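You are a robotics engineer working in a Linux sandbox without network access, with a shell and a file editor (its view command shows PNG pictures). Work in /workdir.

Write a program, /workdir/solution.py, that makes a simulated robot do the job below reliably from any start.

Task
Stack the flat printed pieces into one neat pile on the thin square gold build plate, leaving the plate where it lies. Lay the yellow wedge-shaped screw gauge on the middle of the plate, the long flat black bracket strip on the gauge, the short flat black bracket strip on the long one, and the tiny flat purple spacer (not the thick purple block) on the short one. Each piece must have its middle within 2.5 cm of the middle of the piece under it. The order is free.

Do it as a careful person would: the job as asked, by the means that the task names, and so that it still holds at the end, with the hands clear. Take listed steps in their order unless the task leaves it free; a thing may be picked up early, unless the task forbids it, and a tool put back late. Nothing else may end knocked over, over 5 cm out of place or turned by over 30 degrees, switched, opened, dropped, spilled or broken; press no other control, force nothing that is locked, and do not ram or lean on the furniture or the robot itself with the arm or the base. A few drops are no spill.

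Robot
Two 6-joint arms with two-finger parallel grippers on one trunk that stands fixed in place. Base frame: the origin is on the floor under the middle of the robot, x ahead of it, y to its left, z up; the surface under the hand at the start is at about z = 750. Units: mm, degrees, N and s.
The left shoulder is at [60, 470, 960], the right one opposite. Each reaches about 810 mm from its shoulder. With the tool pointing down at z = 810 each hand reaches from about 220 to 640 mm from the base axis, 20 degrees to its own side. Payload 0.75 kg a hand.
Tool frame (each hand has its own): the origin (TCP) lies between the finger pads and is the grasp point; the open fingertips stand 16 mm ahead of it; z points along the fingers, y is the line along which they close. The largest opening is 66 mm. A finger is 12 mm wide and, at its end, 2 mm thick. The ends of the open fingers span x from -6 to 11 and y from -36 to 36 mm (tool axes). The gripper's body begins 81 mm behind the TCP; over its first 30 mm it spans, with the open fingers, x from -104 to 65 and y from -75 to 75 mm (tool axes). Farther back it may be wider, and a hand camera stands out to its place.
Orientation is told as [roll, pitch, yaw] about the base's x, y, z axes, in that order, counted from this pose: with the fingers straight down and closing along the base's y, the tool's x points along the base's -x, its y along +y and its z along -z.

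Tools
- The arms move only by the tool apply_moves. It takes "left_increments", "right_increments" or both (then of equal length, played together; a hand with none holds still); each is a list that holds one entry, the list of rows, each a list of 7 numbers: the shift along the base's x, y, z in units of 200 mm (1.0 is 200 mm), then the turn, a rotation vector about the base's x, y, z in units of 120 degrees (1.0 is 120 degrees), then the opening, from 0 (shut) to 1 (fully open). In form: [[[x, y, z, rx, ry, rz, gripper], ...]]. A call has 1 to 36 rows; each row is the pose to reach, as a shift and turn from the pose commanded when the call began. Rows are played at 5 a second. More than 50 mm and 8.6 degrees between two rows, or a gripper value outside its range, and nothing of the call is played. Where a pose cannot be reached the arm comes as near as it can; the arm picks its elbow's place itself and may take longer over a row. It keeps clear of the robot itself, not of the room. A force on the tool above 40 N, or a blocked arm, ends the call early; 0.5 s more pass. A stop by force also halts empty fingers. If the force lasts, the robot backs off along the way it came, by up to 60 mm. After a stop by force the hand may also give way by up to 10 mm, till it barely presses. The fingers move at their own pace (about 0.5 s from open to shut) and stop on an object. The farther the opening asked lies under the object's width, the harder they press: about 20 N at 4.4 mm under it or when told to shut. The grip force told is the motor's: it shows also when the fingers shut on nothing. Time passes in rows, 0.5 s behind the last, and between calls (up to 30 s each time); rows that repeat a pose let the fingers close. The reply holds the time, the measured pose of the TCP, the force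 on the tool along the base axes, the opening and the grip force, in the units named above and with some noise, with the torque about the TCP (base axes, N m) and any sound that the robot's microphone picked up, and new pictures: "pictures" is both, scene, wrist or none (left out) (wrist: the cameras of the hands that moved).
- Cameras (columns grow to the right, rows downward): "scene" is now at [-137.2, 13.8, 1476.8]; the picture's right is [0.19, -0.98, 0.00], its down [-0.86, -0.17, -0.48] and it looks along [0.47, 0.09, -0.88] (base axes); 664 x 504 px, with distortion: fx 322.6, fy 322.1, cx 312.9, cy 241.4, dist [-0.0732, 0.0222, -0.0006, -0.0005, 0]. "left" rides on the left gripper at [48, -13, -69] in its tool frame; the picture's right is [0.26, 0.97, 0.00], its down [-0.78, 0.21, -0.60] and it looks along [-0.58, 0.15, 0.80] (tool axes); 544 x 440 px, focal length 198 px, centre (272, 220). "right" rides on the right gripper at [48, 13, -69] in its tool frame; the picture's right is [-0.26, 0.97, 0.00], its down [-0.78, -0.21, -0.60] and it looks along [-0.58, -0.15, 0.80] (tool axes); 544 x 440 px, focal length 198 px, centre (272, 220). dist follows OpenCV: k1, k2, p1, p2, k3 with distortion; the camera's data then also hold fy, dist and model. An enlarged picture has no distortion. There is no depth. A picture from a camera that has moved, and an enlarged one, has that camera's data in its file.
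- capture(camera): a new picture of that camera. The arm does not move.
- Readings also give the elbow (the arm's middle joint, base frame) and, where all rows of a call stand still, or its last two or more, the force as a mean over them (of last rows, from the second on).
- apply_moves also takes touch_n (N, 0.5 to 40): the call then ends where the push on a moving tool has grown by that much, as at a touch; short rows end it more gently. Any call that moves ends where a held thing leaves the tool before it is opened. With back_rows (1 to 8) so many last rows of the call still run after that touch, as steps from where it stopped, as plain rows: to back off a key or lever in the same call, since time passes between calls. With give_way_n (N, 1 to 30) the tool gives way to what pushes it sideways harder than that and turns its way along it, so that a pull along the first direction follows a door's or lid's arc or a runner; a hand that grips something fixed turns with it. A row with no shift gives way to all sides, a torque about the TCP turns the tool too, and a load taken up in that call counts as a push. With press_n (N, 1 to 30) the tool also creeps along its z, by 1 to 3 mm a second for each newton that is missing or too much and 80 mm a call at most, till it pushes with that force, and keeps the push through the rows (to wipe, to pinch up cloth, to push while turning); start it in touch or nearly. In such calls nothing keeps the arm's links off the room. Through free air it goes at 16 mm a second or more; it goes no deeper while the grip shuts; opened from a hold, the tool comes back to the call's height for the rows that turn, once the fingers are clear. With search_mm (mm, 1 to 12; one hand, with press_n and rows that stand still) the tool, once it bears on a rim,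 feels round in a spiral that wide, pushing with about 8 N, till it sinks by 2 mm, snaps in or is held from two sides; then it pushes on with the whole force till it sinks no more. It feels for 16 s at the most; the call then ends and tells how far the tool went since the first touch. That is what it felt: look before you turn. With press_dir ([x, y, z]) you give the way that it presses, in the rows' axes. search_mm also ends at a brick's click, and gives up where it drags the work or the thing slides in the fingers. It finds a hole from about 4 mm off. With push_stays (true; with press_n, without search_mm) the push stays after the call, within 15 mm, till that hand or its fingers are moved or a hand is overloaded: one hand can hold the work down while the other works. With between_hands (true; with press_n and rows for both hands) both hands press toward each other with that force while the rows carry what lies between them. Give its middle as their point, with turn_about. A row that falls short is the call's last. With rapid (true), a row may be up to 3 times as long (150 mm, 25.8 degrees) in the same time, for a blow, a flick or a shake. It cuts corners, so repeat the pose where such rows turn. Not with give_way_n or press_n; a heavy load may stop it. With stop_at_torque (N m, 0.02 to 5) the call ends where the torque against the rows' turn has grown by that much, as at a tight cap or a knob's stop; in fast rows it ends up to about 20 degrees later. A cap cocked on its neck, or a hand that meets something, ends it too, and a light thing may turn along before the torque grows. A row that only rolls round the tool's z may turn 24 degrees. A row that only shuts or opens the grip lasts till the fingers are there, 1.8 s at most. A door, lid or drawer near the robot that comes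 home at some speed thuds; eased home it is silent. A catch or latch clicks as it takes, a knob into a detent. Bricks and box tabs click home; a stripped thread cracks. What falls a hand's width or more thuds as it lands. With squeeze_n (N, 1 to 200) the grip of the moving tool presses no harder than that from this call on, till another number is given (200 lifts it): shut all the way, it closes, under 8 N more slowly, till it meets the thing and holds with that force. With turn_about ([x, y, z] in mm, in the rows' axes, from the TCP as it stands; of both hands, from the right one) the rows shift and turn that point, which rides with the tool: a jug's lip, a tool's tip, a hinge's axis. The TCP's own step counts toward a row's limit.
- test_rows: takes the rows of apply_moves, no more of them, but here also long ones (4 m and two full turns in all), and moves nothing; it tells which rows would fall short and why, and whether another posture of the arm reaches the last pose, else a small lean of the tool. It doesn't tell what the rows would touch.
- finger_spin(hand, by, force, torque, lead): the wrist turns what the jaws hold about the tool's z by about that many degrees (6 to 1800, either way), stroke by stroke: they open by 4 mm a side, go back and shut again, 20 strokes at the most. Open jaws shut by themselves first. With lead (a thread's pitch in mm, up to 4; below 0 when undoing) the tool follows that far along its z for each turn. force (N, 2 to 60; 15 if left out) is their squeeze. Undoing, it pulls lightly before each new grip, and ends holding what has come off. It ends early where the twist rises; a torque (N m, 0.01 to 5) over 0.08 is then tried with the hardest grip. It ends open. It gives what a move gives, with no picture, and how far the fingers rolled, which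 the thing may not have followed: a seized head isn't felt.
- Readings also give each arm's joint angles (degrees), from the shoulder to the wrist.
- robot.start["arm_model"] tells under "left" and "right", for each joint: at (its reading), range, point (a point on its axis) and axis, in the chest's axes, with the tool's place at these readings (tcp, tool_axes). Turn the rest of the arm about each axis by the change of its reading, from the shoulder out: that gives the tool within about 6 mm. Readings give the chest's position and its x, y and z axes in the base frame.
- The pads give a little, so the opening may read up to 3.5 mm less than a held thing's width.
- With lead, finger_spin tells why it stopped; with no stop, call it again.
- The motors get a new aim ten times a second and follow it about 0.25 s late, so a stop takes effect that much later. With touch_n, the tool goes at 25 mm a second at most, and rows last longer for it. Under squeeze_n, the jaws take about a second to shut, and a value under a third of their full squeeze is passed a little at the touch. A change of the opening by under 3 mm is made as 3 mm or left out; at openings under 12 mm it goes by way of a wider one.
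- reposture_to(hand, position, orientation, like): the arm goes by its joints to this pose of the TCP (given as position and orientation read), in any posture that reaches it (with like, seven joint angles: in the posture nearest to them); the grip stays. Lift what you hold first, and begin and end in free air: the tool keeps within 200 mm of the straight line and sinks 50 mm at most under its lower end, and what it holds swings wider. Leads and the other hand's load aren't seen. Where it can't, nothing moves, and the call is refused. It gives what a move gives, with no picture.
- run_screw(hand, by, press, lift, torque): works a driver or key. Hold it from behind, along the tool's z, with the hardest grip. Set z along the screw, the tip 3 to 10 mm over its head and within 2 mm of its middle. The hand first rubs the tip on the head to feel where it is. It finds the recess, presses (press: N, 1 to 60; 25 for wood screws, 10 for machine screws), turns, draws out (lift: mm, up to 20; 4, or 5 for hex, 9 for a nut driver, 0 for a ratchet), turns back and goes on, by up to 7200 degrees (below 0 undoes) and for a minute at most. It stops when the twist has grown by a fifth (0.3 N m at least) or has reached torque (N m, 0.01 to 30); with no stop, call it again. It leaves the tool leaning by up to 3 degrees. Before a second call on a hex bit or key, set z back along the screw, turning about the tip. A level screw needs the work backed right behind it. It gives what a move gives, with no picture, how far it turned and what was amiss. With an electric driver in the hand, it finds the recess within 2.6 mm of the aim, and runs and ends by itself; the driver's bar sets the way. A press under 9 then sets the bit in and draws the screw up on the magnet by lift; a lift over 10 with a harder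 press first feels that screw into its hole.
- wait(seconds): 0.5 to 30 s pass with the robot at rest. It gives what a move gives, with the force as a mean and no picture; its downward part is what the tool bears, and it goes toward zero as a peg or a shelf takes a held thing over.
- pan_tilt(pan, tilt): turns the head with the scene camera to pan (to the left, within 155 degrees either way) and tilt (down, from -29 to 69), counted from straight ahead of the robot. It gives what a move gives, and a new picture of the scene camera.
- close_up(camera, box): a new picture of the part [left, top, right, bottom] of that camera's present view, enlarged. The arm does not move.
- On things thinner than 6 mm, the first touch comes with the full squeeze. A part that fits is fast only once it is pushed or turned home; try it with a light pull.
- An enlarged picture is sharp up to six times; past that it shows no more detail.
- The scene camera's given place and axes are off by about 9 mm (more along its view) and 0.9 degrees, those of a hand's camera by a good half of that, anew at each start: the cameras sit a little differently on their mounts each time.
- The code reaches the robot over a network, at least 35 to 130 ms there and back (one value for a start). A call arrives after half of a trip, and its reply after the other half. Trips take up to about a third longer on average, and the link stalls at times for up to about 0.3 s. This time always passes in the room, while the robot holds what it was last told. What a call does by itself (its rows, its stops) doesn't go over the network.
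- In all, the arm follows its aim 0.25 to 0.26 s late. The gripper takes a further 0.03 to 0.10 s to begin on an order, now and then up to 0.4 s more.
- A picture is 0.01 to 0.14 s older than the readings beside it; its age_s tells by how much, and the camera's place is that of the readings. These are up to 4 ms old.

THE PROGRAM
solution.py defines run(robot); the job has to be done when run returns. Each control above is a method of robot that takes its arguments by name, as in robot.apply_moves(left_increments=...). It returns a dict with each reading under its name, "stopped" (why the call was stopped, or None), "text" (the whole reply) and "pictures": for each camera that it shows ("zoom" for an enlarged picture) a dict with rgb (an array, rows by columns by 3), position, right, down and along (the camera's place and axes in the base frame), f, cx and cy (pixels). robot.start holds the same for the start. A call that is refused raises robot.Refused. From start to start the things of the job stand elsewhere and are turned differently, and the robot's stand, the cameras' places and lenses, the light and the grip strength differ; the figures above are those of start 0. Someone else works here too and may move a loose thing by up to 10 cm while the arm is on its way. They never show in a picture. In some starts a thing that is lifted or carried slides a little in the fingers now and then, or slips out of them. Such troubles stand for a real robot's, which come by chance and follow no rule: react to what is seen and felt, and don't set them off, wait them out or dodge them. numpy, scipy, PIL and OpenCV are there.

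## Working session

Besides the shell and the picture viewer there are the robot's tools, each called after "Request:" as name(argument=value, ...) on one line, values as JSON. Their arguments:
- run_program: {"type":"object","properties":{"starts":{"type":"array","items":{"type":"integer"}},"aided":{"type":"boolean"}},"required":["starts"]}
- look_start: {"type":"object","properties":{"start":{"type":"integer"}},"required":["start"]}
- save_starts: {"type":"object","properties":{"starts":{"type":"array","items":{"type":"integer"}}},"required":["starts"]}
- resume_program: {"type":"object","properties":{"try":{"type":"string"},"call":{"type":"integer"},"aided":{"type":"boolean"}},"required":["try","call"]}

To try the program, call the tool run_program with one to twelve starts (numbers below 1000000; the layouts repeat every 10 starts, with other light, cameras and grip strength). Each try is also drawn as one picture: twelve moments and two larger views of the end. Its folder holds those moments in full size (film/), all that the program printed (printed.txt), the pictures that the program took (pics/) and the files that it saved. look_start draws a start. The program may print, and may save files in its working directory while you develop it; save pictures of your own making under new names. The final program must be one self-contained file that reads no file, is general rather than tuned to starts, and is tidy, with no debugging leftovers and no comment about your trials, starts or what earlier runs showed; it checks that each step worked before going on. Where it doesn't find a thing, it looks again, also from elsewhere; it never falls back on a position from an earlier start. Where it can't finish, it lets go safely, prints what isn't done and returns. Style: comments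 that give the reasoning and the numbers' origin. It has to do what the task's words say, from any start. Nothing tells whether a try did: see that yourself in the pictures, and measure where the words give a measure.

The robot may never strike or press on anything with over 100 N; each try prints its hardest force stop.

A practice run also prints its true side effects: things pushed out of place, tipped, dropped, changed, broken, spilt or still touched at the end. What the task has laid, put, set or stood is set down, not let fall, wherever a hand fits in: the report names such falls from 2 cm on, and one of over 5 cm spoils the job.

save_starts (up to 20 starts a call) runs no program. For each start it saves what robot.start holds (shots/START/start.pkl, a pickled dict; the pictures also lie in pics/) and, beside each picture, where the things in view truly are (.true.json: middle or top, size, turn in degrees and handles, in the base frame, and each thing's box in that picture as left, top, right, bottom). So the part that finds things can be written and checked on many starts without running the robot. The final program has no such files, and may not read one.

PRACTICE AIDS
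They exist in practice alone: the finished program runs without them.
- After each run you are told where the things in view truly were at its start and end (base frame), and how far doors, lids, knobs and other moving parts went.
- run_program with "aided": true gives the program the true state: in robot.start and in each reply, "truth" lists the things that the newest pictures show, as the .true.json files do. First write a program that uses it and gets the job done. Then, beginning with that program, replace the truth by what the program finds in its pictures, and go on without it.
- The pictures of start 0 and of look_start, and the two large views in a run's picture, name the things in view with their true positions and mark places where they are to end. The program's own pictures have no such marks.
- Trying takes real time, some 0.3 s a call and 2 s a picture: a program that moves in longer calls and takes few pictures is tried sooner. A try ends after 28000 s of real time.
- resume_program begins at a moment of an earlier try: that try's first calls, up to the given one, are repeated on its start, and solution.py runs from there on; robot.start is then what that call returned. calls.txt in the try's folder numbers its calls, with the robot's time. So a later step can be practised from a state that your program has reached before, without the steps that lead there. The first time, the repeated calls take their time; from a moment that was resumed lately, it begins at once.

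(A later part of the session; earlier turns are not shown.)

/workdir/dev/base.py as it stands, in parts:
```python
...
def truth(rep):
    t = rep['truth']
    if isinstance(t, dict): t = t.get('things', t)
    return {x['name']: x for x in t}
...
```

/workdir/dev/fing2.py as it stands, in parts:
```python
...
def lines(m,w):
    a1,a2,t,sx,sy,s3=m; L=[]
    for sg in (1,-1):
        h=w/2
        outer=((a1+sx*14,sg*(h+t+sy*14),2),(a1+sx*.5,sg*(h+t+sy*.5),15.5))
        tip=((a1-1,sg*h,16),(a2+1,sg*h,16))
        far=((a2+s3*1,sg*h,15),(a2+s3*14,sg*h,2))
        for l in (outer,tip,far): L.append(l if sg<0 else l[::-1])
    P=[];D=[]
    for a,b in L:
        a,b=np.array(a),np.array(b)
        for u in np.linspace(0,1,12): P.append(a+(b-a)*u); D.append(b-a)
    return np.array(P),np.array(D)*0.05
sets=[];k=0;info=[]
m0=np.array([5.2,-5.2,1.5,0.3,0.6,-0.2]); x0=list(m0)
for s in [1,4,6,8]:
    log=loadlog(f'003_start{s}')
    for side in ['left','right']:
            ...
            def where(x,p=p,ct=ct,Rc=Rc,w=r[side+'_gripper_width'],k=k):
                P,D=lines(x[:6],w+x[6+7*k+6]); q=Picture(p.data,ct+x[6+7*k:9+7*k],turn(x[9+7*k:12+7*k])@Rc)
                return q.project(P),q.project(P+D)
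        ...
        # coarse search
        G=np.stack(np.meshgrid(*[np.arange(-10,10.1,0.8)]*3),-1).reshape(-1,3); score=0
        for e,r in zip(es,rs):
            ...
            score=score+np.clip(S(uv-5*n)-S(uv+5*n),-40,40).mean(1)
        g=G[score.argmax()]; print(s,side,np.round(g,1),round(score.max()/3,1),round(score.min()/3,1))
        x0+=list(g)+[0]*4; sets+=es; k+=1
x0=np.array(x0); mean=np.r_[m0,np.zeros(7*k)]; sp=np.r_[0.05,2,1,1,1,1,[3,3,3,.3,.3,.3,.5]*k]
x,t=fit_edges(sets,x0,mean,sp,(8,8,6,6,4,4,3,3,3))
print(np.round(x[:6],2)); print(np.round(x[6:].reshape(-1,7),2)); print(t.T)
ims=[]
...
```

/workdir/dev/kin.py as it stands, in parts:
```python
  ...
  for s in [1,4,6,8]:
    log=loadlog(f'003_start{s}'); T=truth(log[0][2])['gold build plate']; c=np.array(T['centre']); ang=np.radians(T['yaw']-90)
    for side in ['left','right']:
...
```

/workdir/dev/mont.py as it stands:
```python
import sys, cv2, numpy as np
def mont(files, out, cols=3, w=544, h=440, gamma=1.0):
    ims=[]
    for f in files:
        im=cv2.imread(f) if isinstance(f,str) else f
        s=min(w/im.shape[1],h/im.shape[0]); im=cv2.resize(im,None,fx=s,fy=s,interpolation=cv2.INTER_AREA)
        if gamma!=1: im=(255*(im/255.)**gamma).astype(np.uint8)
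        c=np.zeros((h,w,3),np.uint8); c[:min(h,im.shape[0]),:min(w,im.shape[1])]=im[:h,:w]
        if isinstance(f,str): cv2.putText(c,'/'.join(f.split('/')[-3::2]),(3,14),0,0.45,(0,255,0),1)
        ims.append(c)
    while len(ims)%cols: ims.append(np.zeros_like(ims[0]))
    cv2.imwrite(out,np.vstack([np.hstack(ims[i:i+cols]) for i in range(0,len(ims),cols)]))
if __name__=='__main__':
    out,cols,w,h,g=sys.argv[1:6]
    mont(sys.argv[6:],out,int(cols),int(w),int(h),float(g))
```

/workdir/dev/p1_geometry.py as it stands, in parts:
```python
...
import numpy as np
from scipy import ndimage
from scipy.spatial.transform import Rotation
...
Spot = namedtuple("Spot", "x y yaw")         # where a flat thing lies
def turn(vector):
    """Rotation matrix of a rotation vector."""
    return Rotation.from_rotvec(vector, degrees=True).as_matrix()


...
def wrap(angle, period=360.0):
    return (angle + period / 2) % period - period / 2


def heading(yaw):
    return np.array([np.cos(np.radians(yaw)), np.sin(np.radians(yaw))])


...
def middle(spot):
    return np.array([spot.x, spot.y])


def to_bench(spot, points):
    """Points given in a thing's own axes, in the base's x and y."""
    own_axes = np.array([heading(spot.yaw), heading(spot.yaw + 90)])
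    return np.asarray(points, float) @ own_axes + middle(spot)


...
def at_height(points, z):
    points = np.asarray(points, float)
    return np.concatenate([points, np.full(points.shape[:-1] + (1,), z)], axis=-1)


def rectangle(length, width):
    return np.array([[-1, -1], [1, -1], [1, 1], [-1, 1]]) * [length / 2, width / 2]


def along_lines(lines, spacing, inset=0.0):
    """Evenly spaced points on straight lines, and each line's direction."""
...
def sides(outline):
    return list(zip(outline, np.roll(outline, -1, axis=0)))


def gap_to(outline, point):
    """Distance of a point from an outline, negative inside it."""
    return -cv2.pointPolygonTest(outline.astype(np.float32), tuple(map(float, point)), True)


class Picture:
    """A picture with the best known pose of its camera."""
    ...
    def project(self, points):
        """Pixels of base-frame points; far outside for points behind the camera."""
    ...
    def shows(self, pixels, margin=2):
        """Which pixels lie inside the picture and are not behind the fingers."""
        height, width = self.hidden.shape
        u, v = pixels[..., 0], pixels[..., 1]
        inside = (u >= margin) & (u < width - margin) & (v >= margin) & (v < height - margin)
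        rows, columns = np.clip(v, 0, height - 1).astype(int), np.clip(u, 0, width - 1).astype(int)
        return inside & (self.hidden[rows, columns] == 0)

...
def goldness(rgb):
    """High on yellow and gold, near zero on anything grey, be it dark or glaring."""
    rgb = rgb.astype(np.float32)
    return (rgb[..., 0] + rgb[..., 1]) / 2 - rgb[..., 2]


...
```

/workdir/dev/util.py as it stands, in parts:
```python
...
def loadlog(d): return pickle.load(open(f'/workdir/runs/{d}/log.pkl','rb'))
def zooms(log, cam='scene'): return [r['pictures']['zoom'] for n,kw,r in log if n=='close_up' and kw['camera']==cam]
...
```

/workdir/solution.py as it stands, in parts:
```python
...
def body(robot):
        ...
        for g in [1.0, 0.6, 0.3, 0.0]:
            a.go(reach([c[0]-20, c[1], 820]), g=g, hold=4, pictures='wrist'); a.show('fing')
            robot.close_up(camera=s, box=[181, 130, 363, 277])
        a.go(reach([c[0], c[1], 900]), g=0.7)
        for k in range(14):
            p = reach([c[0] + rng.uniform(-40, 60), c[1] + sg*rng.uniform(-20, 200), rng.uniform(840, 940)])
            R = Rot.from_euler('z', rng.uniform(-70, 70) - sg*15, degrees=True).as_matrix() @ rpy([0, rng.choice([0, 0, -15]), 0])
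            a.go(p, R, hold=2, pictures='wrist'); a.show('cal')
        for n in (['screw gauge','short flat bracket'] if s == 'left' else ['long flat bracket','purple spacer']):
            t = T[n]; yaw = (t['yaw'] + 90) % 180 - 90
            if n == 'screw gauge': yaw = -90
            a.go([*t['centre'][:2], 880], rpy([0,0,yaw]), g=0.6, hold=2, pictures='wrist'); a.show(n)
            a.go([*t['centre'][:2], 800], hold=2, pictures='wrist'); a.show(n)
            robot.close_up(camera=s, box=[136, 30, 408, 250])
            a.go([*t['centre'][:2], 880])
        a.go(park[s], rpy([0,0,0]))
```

View /workdir/dev/m.png

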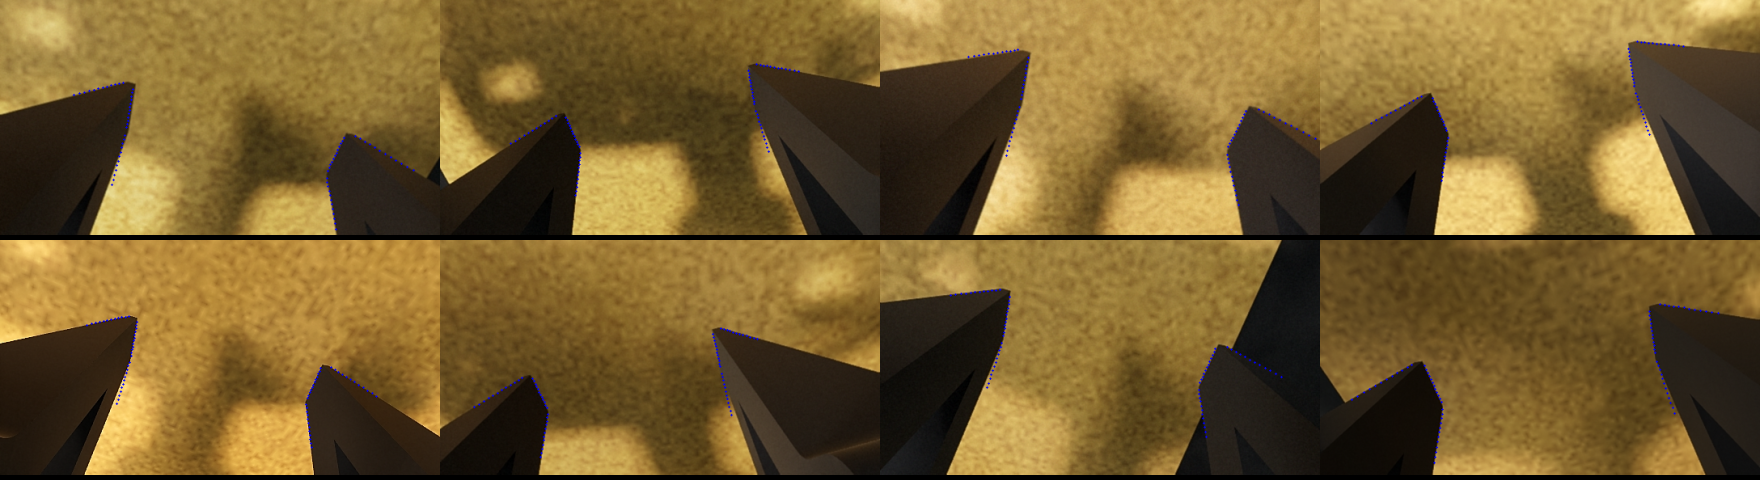

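```bash
cd /workdir/dev && python3 - <<'EOF'
s=open('fing2.py').read()
s=s.replace("a1,a2,t,sx,sy,s3=m","a1,a2,t,sx,sy,s3,kk,h0=m").replace("h=w/2","h=w/2+h0")
s=s.replace("far=((a2+s3*1,sg*h,15),(a2+s3*14,sg*h,2))","far=((a2+s3*1,sg*(h+kk),15),(a2+s3*14,sg*(h+kk*14),2))")
s=s.replace("m0=np.array([5.2,-5.2,1.5,0.3,0.6,-0.2])","m0=np.array([7.5,-2.5,1.5,0.23,0.41,-0.23,0.05,0])")
s=s.replace("lines(x[:6],w+x[6+7*k+6]); q=Picture(p.data,ct+x[6+7*k:9+7*k],turn(x[9+7*k:12+7*k])@Rc)","lines(x[:8],w+x[8+7*k+6]); q=Picture(p.data,ct+x[8+7*k:11+7*k],turn(x[11+7*k:14+7*k])@Rc)")
s=s.replace("np.r_[0.05,2,1,1,1,1,[3,3,3,.3,.3,.3,.5]*k]","np.r_[0.05,2,1,1,1,1,1,1,[5,3,5,.3,.3,.3,.5]*k]")
s=s.replace("print(np.round(x[:6],2)); print(np.round(x[6:].reshape(-1,7),2))","np.set_printoptions(suppress=True); print(np.round(x[:8],3)); print(np.round(x[8:].reshape(-1,7),2))")
s=s.replace("np.arange(-10,10.1,0.8)","np.arange(-12,12.1,0.8)").replace("print(s,side,np.round(g,1),round(score.max()/3,1),round(score.min()/3,1))","")
open('fing2.py','w').write(s)
EOF
python3 -W ignore fing2.py
```

```text
[ 7.502 -2.337  1.873  0.207  0.427 -0.332  0.092 -0.058]
[[-2.52 -2.8   6.9  -0.66  0.05  0.19 -0.03]
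 [ 1.67  0.67 -7.56 -0.07 -0.17  0.6  -0.03]
 [-7.94 -2.82  7.22  0.12 -0.08  0.32 -0.14]
 [-4.26 -0.22 -3.73  0.04 -0.01 -0.19 -0.03]
 [ 3.1  -0.54 -5.38  0.35  0.04 -0.27  0.03]
 [ 4.69  7.06 -6.65 -0.85  0.07  0.01  0.41]
 [-5.    0.25  1.98  0.3  -0.01 -0.04 -0.03]
 [-6.17 -1.89 10.35  0.19  0.03  0.02 -0.19]]
[[59 72 72 71 72 72 58 70 72 65 72 72 71 72 72 66 72 72 61 72 72 50 72 72]
 [46 72 72 71 72 54 58 70 71 65 72 72 71 72 72 48 72 72 31 55 71 24 72 72]]
```

```bash
cd /workdir/dev && cat > p2_shapes.py <<'EOF'
# ---------------------------------------------------------------------------
# The things of the job and how they are told in a picture.  Their measures
# are taken from enlarged pictures redrawn from above; each has its own x along
# its length and its origin at its middle.
# ---------------------------------------------------------------------------

Sighting = namedtuple("Sighting", "spot quality")


class Plan:
    """Pictures redrawn from straight above, on the level plane at height z."""

    def __init__(self, pictures, centre, half_size, z, step):
        self.step = step
        self.origin = np.asarray(centre, float) - half_size
        counts = (2 * np.broadcast_to(half_size, 2) / step).astype(int)
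        grid = np.stack(np.meshgrid(np.arange(counts[0]), np.arange(counts[1])), axis=-1)
        points = at_height(self.origin + grid * step, z)
        self.layers = []
        self.seen = np.zeros(grid.shape[:2], bool)
        best_margin = np.full(grid.shape[:2], -np.inf)
        self.source = np.zeros(grid.shape[:2], int)
        for index, picture in enumerate(pictures):
            pixels = picture.project(points).astype(np.float32)
            shown = picture.shows(pixels)
            if not shown.any():
                continue
            # Smooth first where the picture is finer than the plan, against grain.
            fineness = np.median(np.linalg.norm(np.gradient(pixels, axis=0), axis=-1)[shown])
            smooth = cv2.GaussianBlur(picture.rgb.astype(np.float32), (0, 0), max(0.3, 0.4 * fineness))
            self.layers.append((index, cv2.remap(smooth, pixels, None, cv2.INTER_LINEAR,
                                                 borderMode=cv2.BORDER_REPLICATE), shown))
            size = np.array(picture.hidden.shape[::-1])
            margin = np.where(shown, np.minimum(pixels, size - pixels).min(axis=-1), -np.inf)
            self.source[margin > best_margin] = index
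            best_margin = np.maximum(margin, best_margin)
            self.seen |= shown

    def field(self, measure):
        """A measure of the colours, zero where nothing is seen.

        Each picture is measured by itself, as each has its own exposure.
        """
        merged = np.zeros(self.seen.shape, np.complex64)
        for index, rgb, shown in self.layers:
            own = shown & (self.source == index)
            merged[own] = measure(rgb, shown, self.step)[own]
        return merged

    def sample(self, field, points):
        cells = (points - self.origin) / self.step
        return ndimage.map_coordinates(field, [cells[..., 1], cells[..., 0]], order=1)


def gold_or_not(rgb, shown, step):
    """+1 on yellow or gold, -1 elsewhere.

    The share of goldness in the brightness is about 0.5 on the plate and the
    gauge's bars, in shadow too, and under 0.15 on the bench.
    """
    share = goldness(rgb) / (rgb[..., :2].mean(axis=-1) + 25)
    warm = rgb[..., 0] > 0.8 * rgb[..., 1]           # not green
    return np.clip((share * warm - 0.25) / 0.08, -1, 1)


def purple(rgb, shown, step):
    """1 on purple: blue far above green, and red not below green as it is in blue."""
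    red, green, blue = np.moveaxis(rgb, -1, 0)
    return (blue - green > 0.22 * blue + 8) & (red > 0.95 * green) & (blue > red)


def edge_directions(rgb, shown, step):
    """Edges as complex numbers: size 0 to 1, angle twice that of the edge.

    A black strip may be lighter or darker than the bench beside it, but its
    edges are sharp where the bench's mottling is soft.  Doubling the angle
    makes both signs of contrast count alike; taking off the broad slope
    leaves out mottling, glare and shadows.
    """
    grey = np.sqrt(rgb.mean(axis=-1) + 10)
    detail = cv2.GaussianBlur(grey, (0, 0), 0.8) - cv2.GaussianBlur(grey, (0, 0), 2.5 / step)
    slope = np.gradient(detail, axis=1) + 1j * np.gradient(detail, axis=0)
    grain = 3 * np.median(np.abs(slope[shown])) + 1e-3
    return -slope ** 2 / (np.abs(slope) ** 2 + grain ** 2)


class Thing:
    """A flat thing that is found by laying a pattern of marks over a plan.

    Each mark is a point and the value that the thing's `measure` has there.
    Marks come in groups of equal weight, so that a thing's ends and holes
    count as much as its long sides.
    """

    symmetry = 360.0      # the turn after which it looks the same
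    spin = 0              # how fast a mark's value turns with the thing
    grip_yaw = 0.0        # the fingers' plane, from its own x
    step = 0.7            # the plan's fineness for a wide search
    sure = 0.5            # the quality from which a sighting is believed

    def __init__(self, name, outline, thickness, groups):
        self.name, self.outline, self.thickness = name, np.array(outline, float), thickness
        self.radius = np.linalg.norm(self.outline, axis=1).max()
        self.points = np.concatenate([points for points, _ in groups])
        self.values = np.concatenate([values for _, values in groups])
        self.weights = np.concatenate([np.full(len(points), 1 / len(points) / len(groups))
                                       for points, _ in groups])

    def agreement(self, plan, field, spot):
        """How well each mark agrees with the plan, from -1 to 1."""
        values = self.values * np.exp(1j * self.spin * np.radians(spot[2]))
        return (plan.sample(field, to_bench(Spot(*spot), self.points)) * values.conj()).real

    def candidates(self, plan, field, yaws, allowed, count=4):
        """The best few spots over the whole plan, by correlation."""
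        pad = int(self.radius / plan.step) + 2
        shape = [fft.next_fast_len(size + pad) for size in field.shape]
        spectrum = fft.fft2(field, shape)
        best = np.full(field.shape, -np.inf, np.float32)
        best_yaw = np.zeros(field.shape)
        for yaw in yaws:
            pattern = np.zeros(shape, np.complex64)
            cells = np.round(to_bench(Spot(0, 0, yaw), self.points) / plan.step).astype(int)
            np.add.at(pattern, (cells[:, 1], cells[:, 0]),
                      self.weights * self.values * np.exp(1j * self.spin * np.radians(yaw)))
            score = fft.ifft2(spectrum * fft.fft2(pattern).conj()).real
            score = score[:field.shape[0], :field.shape[1]]
            best_yaw[score > best] = yaw
            best = np.maximum(best, score)
        best[~allowed] = -np.inf
        for _ in range(count):
            row, column = np.unravel_index(best.argmax(), best.shape)
            if np.isfinite(best[row, column]):
                yield Spot(*(plan.origin + plan.step * np.array([column, row])), best_yaw[row, column])
            cv2.circle(best, (int(column), int(row)), int(5 / plan.step) + 1, -np.inf, -1)

    def polish(self, plan, field, spot):
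        """Climb to the best agreement nearby, in ever smaller strides."""
        spot = np.array(spot)
        moves = np.array(list(itertools.product((0, -1, 1), repeat=3)))
        moves = moves * plan.step * [1, 1, np.degrees(1 / self.radius)]
        for stride in (1, 1, 0.5, 0.5, 0.25):
            tries = spot + stride * moves
            spot = max(tries, key=lambda pose: self.weights @ self.agreement(plan, field, pose))
        return Spot(*spot)

    def judge(self, plan, field, spot):
        """Mean agreement of the marks in view; less if over half are hidden."""
        in_view = plan.sample(plan.seen.astype(np.float32), to_bench(spot, self.points))
        return self.weights @ self.agreement(plan, field, spot) / max(self.weights @ in_view, 0.5)

    def find(self, pictures, centre, reach, base_z, yaw=None, yaw_reach=180.0, covers=()):
        """The best Sighting with its middle within `reach` of `centre`, or None.

        `base_z` is the height of what the thing lies on.  `covers` are the
        outlines of things that lie over it or could be mistaken for it.
        """
        step = self.step if np.max(reach) > 60 else self.step / 2
        plan = Plan(pictures, centre, np.add(reach, self.radius), base_z + self.thickness, step)
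        for outline in covers:
            cells = np.round((outline - plan.origin) / step).astype(np.int32)
            plan.seen &= cv2.fillPoly(np.zeros(plan.seen.shape, np.uint8), [cells], 1) == 0
        field = plan.field(self.measure) * plan.seen
        border = int(self.radius / step)
        allowed = np.zeros(field.shape, bool)
        allowed[border:-border, border:-border] = True
        # Between two yaws tried, the farthest mark moves by three cells.
        yaw_step = np.degrees(3 * step / self.radius)
        yaw_reach = min(yaw_reach, self.symmetry / 2)
        yaws = (yaw or 0.0) + np.arange(-yaw_reach, yaw_reach + yaw_step / 2, yaw_step)
        spots = [self.polish(plan, field, spot) for spot in self.candidates(plan, field, yaws, allowed)]
        sightings = [Sighting(spot, self.judge(plan, field, spot)) for spot in spots]
        best = max(sightings, key=lambda sighting: sighting.quality, default=None)
        return best if best and best.quality >= self.sure else None


def cells_within(outline, spacing):
    low, high = outline.min(axis=0), outline.max(axis=0)
    grid = itertools.product(*(np.arange(a + spacing / 2, b, spacing) for a, b in zip(low, high)))
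    return np.array([point for point in grid if gap_to(outline, point) < -0.4])


class Plate(Thing):
    """192 x 182 mm with a tab of 8 mm at one end: gold inside, anything else around."""

    measure = staticmethod(gold_or_not)
    step = 3.0

    def __init__(self):
        outline = np.array([(-96, -91), (96, -91), (96, -34), (104, -22.5),
                            (104, 22.5), (96, 34), (96, 91), (-96, 91)], float)
        # Only a band along the rim is looked at, so a pile on it does no harm.
        points, directions = along_lines(sides(outline), 6, inset=2)
        inward = directions[:, ::-1] * [-1, 1]
        inside = np.concatenate([points + depth * inward for depth in (2, 6, 12, 24)])
        outside = np.concatenate([points - depth * inward for depth in (2, 6, 12)])
        super().__init__("gold build plate", outline, 1.0,
                         [(inside, np.ones(len(inside))), (outside, -np.ones(len(outside)))])
        # The corners are rounded by 3 mm, so the straight edges end short of them.
        self.rim, self.rim_directions = along_lines(sides(outline), 4, inset=4)


class Gauge(Thing):
    """A black-topped wedge with fifteen yellow bars, each as long as its number."""

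    measure = staticmethod(gold_or_not)
    grip_yaw = 9.0        # half the wedge's angle, so both fingers bear alike
    grip_width = 29.5
    LENGTHS = (4, 6, 8, 10, 12, 14, 15, 16, 18, 20, 22, 25, 30, 35, 40)

    def __init__(self):
        # The middle is halfway along and halfway across the wedge at that place.
        outline = np.array([(-45.5, 0), (45.5, 0), (45.5, 52.2), (38.9, 52.2), (26.4, 39.7),
                            (23.3, 37.2), (17.3, 34.8), (-45.5, 14.3)]) - (0, 14.6)
        points = cells_within(outline, 0.9)
        bar = np.clip(np.round((points[:, 0] + 40.8) / 5.83), 0, 14).astype(int)
        aside = np.abs(points[:, 0] + 40.8 - 5.83 * bar)
        beyond = points[:, 1] + 14.6 - np.array(self.LENGTHS)[bar]
        bars, ribs = (aside < 1.4) & (beyond < -0.5), (aside > 2.0) & (beyond < 0)
        super().__init__("screw gauge", outline, 3.0,
                         [(points[part], np.full(part.sum(), value))
                          for part, value in ((bars, 1), (ribs, -1), (bars, 1), (beyond > 0.5, -1))])


class Bracket(Thing):
    """A black strip, 2 mm thick, with holes of 3.4 mm along it."""

    measure = staticmethod(edge_directions)
    symmetry = 180.0
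    spin = 2
    sure = 0.4

    def __init__(self, name, length, width, holes):
        outline = rectangle(length, width)
        lines = [along_lines([side], 1.0, inset=1.5) for side in sides(outline)]
        around = np.array([heading(angle) for angle in range(0, 360, 30)])
        for half in np.array_split(holes, 2):
            lines.append((np.concatenate([1.7 * around + (x, 0) for x in half]),
                          np.tile(around[:, ::-1] * [-1, 1], (len(half), 1))))
        super().__init__(name, outline, 2.0,
                         [(points, (directions @ [1, 1j]) ** 2) for points, directions in lines])
        self.grip_width = width


class Spacer:
    """Two purple blocks in a row, 24 x 10 mm in all.

    Its size tells it from the thick purple block and from purple filament.
    """

    name = "purple spacer"
    outline = rectangle(24, 10)
    thickness, radius, symmetry, grip_yaw, grip_width = 7.0, 13.0, 180.0, 0.0, 10.0

    def find(self, pictures, centre, reach, base_z, yaw=None, yaw_reach=180.0, covers=()):
        """As Thing.find.  At half its height, its blur by perspective is even."""
        step = 0.5 if np.max(reach) > 60 else 0.25
        plan = Plan(pictures, centre, np.add(reach, self.radius), base_z + self.thickness / 2, step)
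        mask = ndimage.binary_opening(plan.field(purple).real > 0.5, iterations=round(1 / step))
        # Widening by 4 mm joins the two blocks across the dark bridge between them.
        labels, count = ndimage.label(ndimage.distance_transform_edt(~mask) * step < 4)
        sightings = []
        for label in range(1, count + 1):
            points = np.argwhere(mask & (labels == label))[:, ::-1] * step + plan.origin
            (x, y), (length, width), angle = cv2.minAreaRect(points.astype(np.float32))
            if width > length:
                length, width, angle = width, length, angle + 90
            if 19 < length < 33 and 6 < width < 18 and 80 < len(points) * step ** 2 < 420:
                angle = angle if yaw is None else yaw + wrap(angle - yaw, 180)
                sightings.append(Sighting(Spot(x, y, angle), 1 - abs(length - 26) / 26))
        return max(sightings, key=lambda sighting: sighting.quality, default=None)


PLATE = Plate()
GAUGE = Gauge()
LONG = Bracket("long flat bracket", 110, 16, (-49, -16.3, 16.3, 49))
SHORT = Bracket("short flat bracket", 44, 13, (-16, 16))
SPACER = Spacer()
PILE = (PLATE, GAUGE, LONG, SHORT, SPACER)       # from the bottom up
EOF
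sed -i 's/^from scipy import ndimage/from scipy import fft, ndimage/' p1_geometry.py
cat > t_find.py <<'EOF'
import time
from util import loadlog, mont, rpy, truth, zooms
exec(open('p1_geometry.py').read()); exec(open('p2_shapes.py').read())
for s in [1,4,6,8]:
    log=loadlog(f'003_start{s}'); T=truth(log[0][2]); pics=[Picture(z) for z in zooms(log)]
    for th in PILE:
        t0=time.time(); th.sure=0
        r=th.find(pics,(400,0),np.array([220,440]),750); t=T[th.name]
        # second best: hide the true one
        cov=[to_bench(r.spot,rectangle(2*th.radius+6,2*th.radius+6))] if r else []
        t1=time.time()-t0
        r2=th.find(pics,(400,0),np.array([220,440]),750,covers=cov) if th is not SPACER else None
        print(s,th.name,np.round(r.spot,1),round(r.quality,2),'true',t['centre'][:2],t['yaw'],'| 2nd',r2 and (np.round(r2.spot),round(r2.quality,2)),'%.1fs'%t1)
EOF
python3 t_find.py
```

```text
1 gold build plate [293.  -82.5  -2.9] 0.8 true [321.0, -62.0] 88.0 | 2nd (array([541.,  95., -88.]), np.float64(0.27)) 0.3s
1 screw gauge [325.  117.3 -89.5] 0.65 true [362.0, 145.0] -90.0 | 2nd (array([344.,   2., -21.]), np.float64(0.5)) 6.1s
1 long flat bracket [ 369.9 -187.4   -0.7] 0.57 true [402.0, -170.0] 0.0 | 2nd (array([474.,  40., -87.]), np.float64(0.46)) 3.3s
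1 short flat bracket [389.6 106.3  -0.8] 0.64 true [420.0, 136.0] 0.0 | 2nd (array([ 340., -187.,    0.]), np.float64(0.53)) 1.6s
1 purple spacer [ 326.3 -327.7   21.4] 0.99 true [357.0, -315.0] -158.0 | 2nd None 1.4s
4 gold build plate [299.  -54.8  69.5] 0.7 true [294.0, -44.0] 160.0 | 2nd (array([ 357.,  -32., -110.]), np.float64(0.49)) 0.3s
4 screw gauge [366.7 150.7 -90.3] 0.82 true [373.0, 157.0] -90.0 | 2nd (array([514.,   3., -99.]), np.float64(0.51)) 6.2s
4 long flat bracket [ 371.  -269.5   -0.5] 0.85 true [365.0, -259.0] 0.0 | 2nd (array([501., 162., -86.]), np.float64(0.51)) 3.2s
4 short flat bracket [426.6 190.9   0. ] 0.93 true [421.0, 197.0] 0.0 | 2nd (array([ 404., -269.,   -1.]), np.float64(0.55)) 1.5s
4 purple spacer [ 290.5 -215.8   52.4] 0.99 true [286.0, -207.0] 53.0 | 2nd None 1.3s
6 gold build plate [360.5 -45.8  83.5] 0.79 true [329.0, -41.0] 174.0 | 2nd (array([531.,  83., -85.]), np.float64(0.33)) 0.3s
6 screw gauge [293.  229.5 -89.5] 0.73 true [273.0, 230.0] -90.0 | 2nd (array([ 541.,  -41., -101.]), np.float64(0.52)) 6.0s
6 long flat bracket [ 376.2 -189.2   -0.5] 0.85 true [347.0, -189.0] 0.0 | 2nd (array([531., 117., -87.]), np.float64(0.5)) 3.3s
6 short flat bracket [459.3 205.    0. ] 0.84 true [424.0, 204.0] 0.0 | 2nd (array([ 410., -189.,   -1.]), np.float64(0.57)) 1.4s
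6 purple spacer [ 262.5 -203.5   90. ] 1.0 true [235.0, -204.0] -89.0 | 2nd None 1.3s
8 gold build plate [ 466.2  -30.8 -177.4] 0.93 true [462.0, -28.0] -87.0 | 2nd (array([421., -75.,  93.]), np.float64(0.49)) 0.3s
8 screw gauge [315.4 145.7 -89.6] 0.8 true [323.0, 152.0] -90.0 | 2nd (array([ 606.,  -42., -100.]), np.float64(0.54)) 6.1s
8 long flat bracket [ 4.973e+02 -1.543e+02 -2.000e-01] 0.71 true [500.0, -154.0] 0.0 | 2nd (array([594., 112., -86.]), np.float64(0.5)) 3.2s
8 short flat bracket [ 5.373e+02  2.148e+02 -4.000e-01] 0.91 true [538.0, 224.0] 0.0 | 2nd (array([ 467., -154.,    0.]), np.float64(0.6)) 1.5s
8 purple spacer [ 347.8 -339.4  151.6] 0.87 true [347.0, -344.0] 152.0 | 2nd None 1.3s
```

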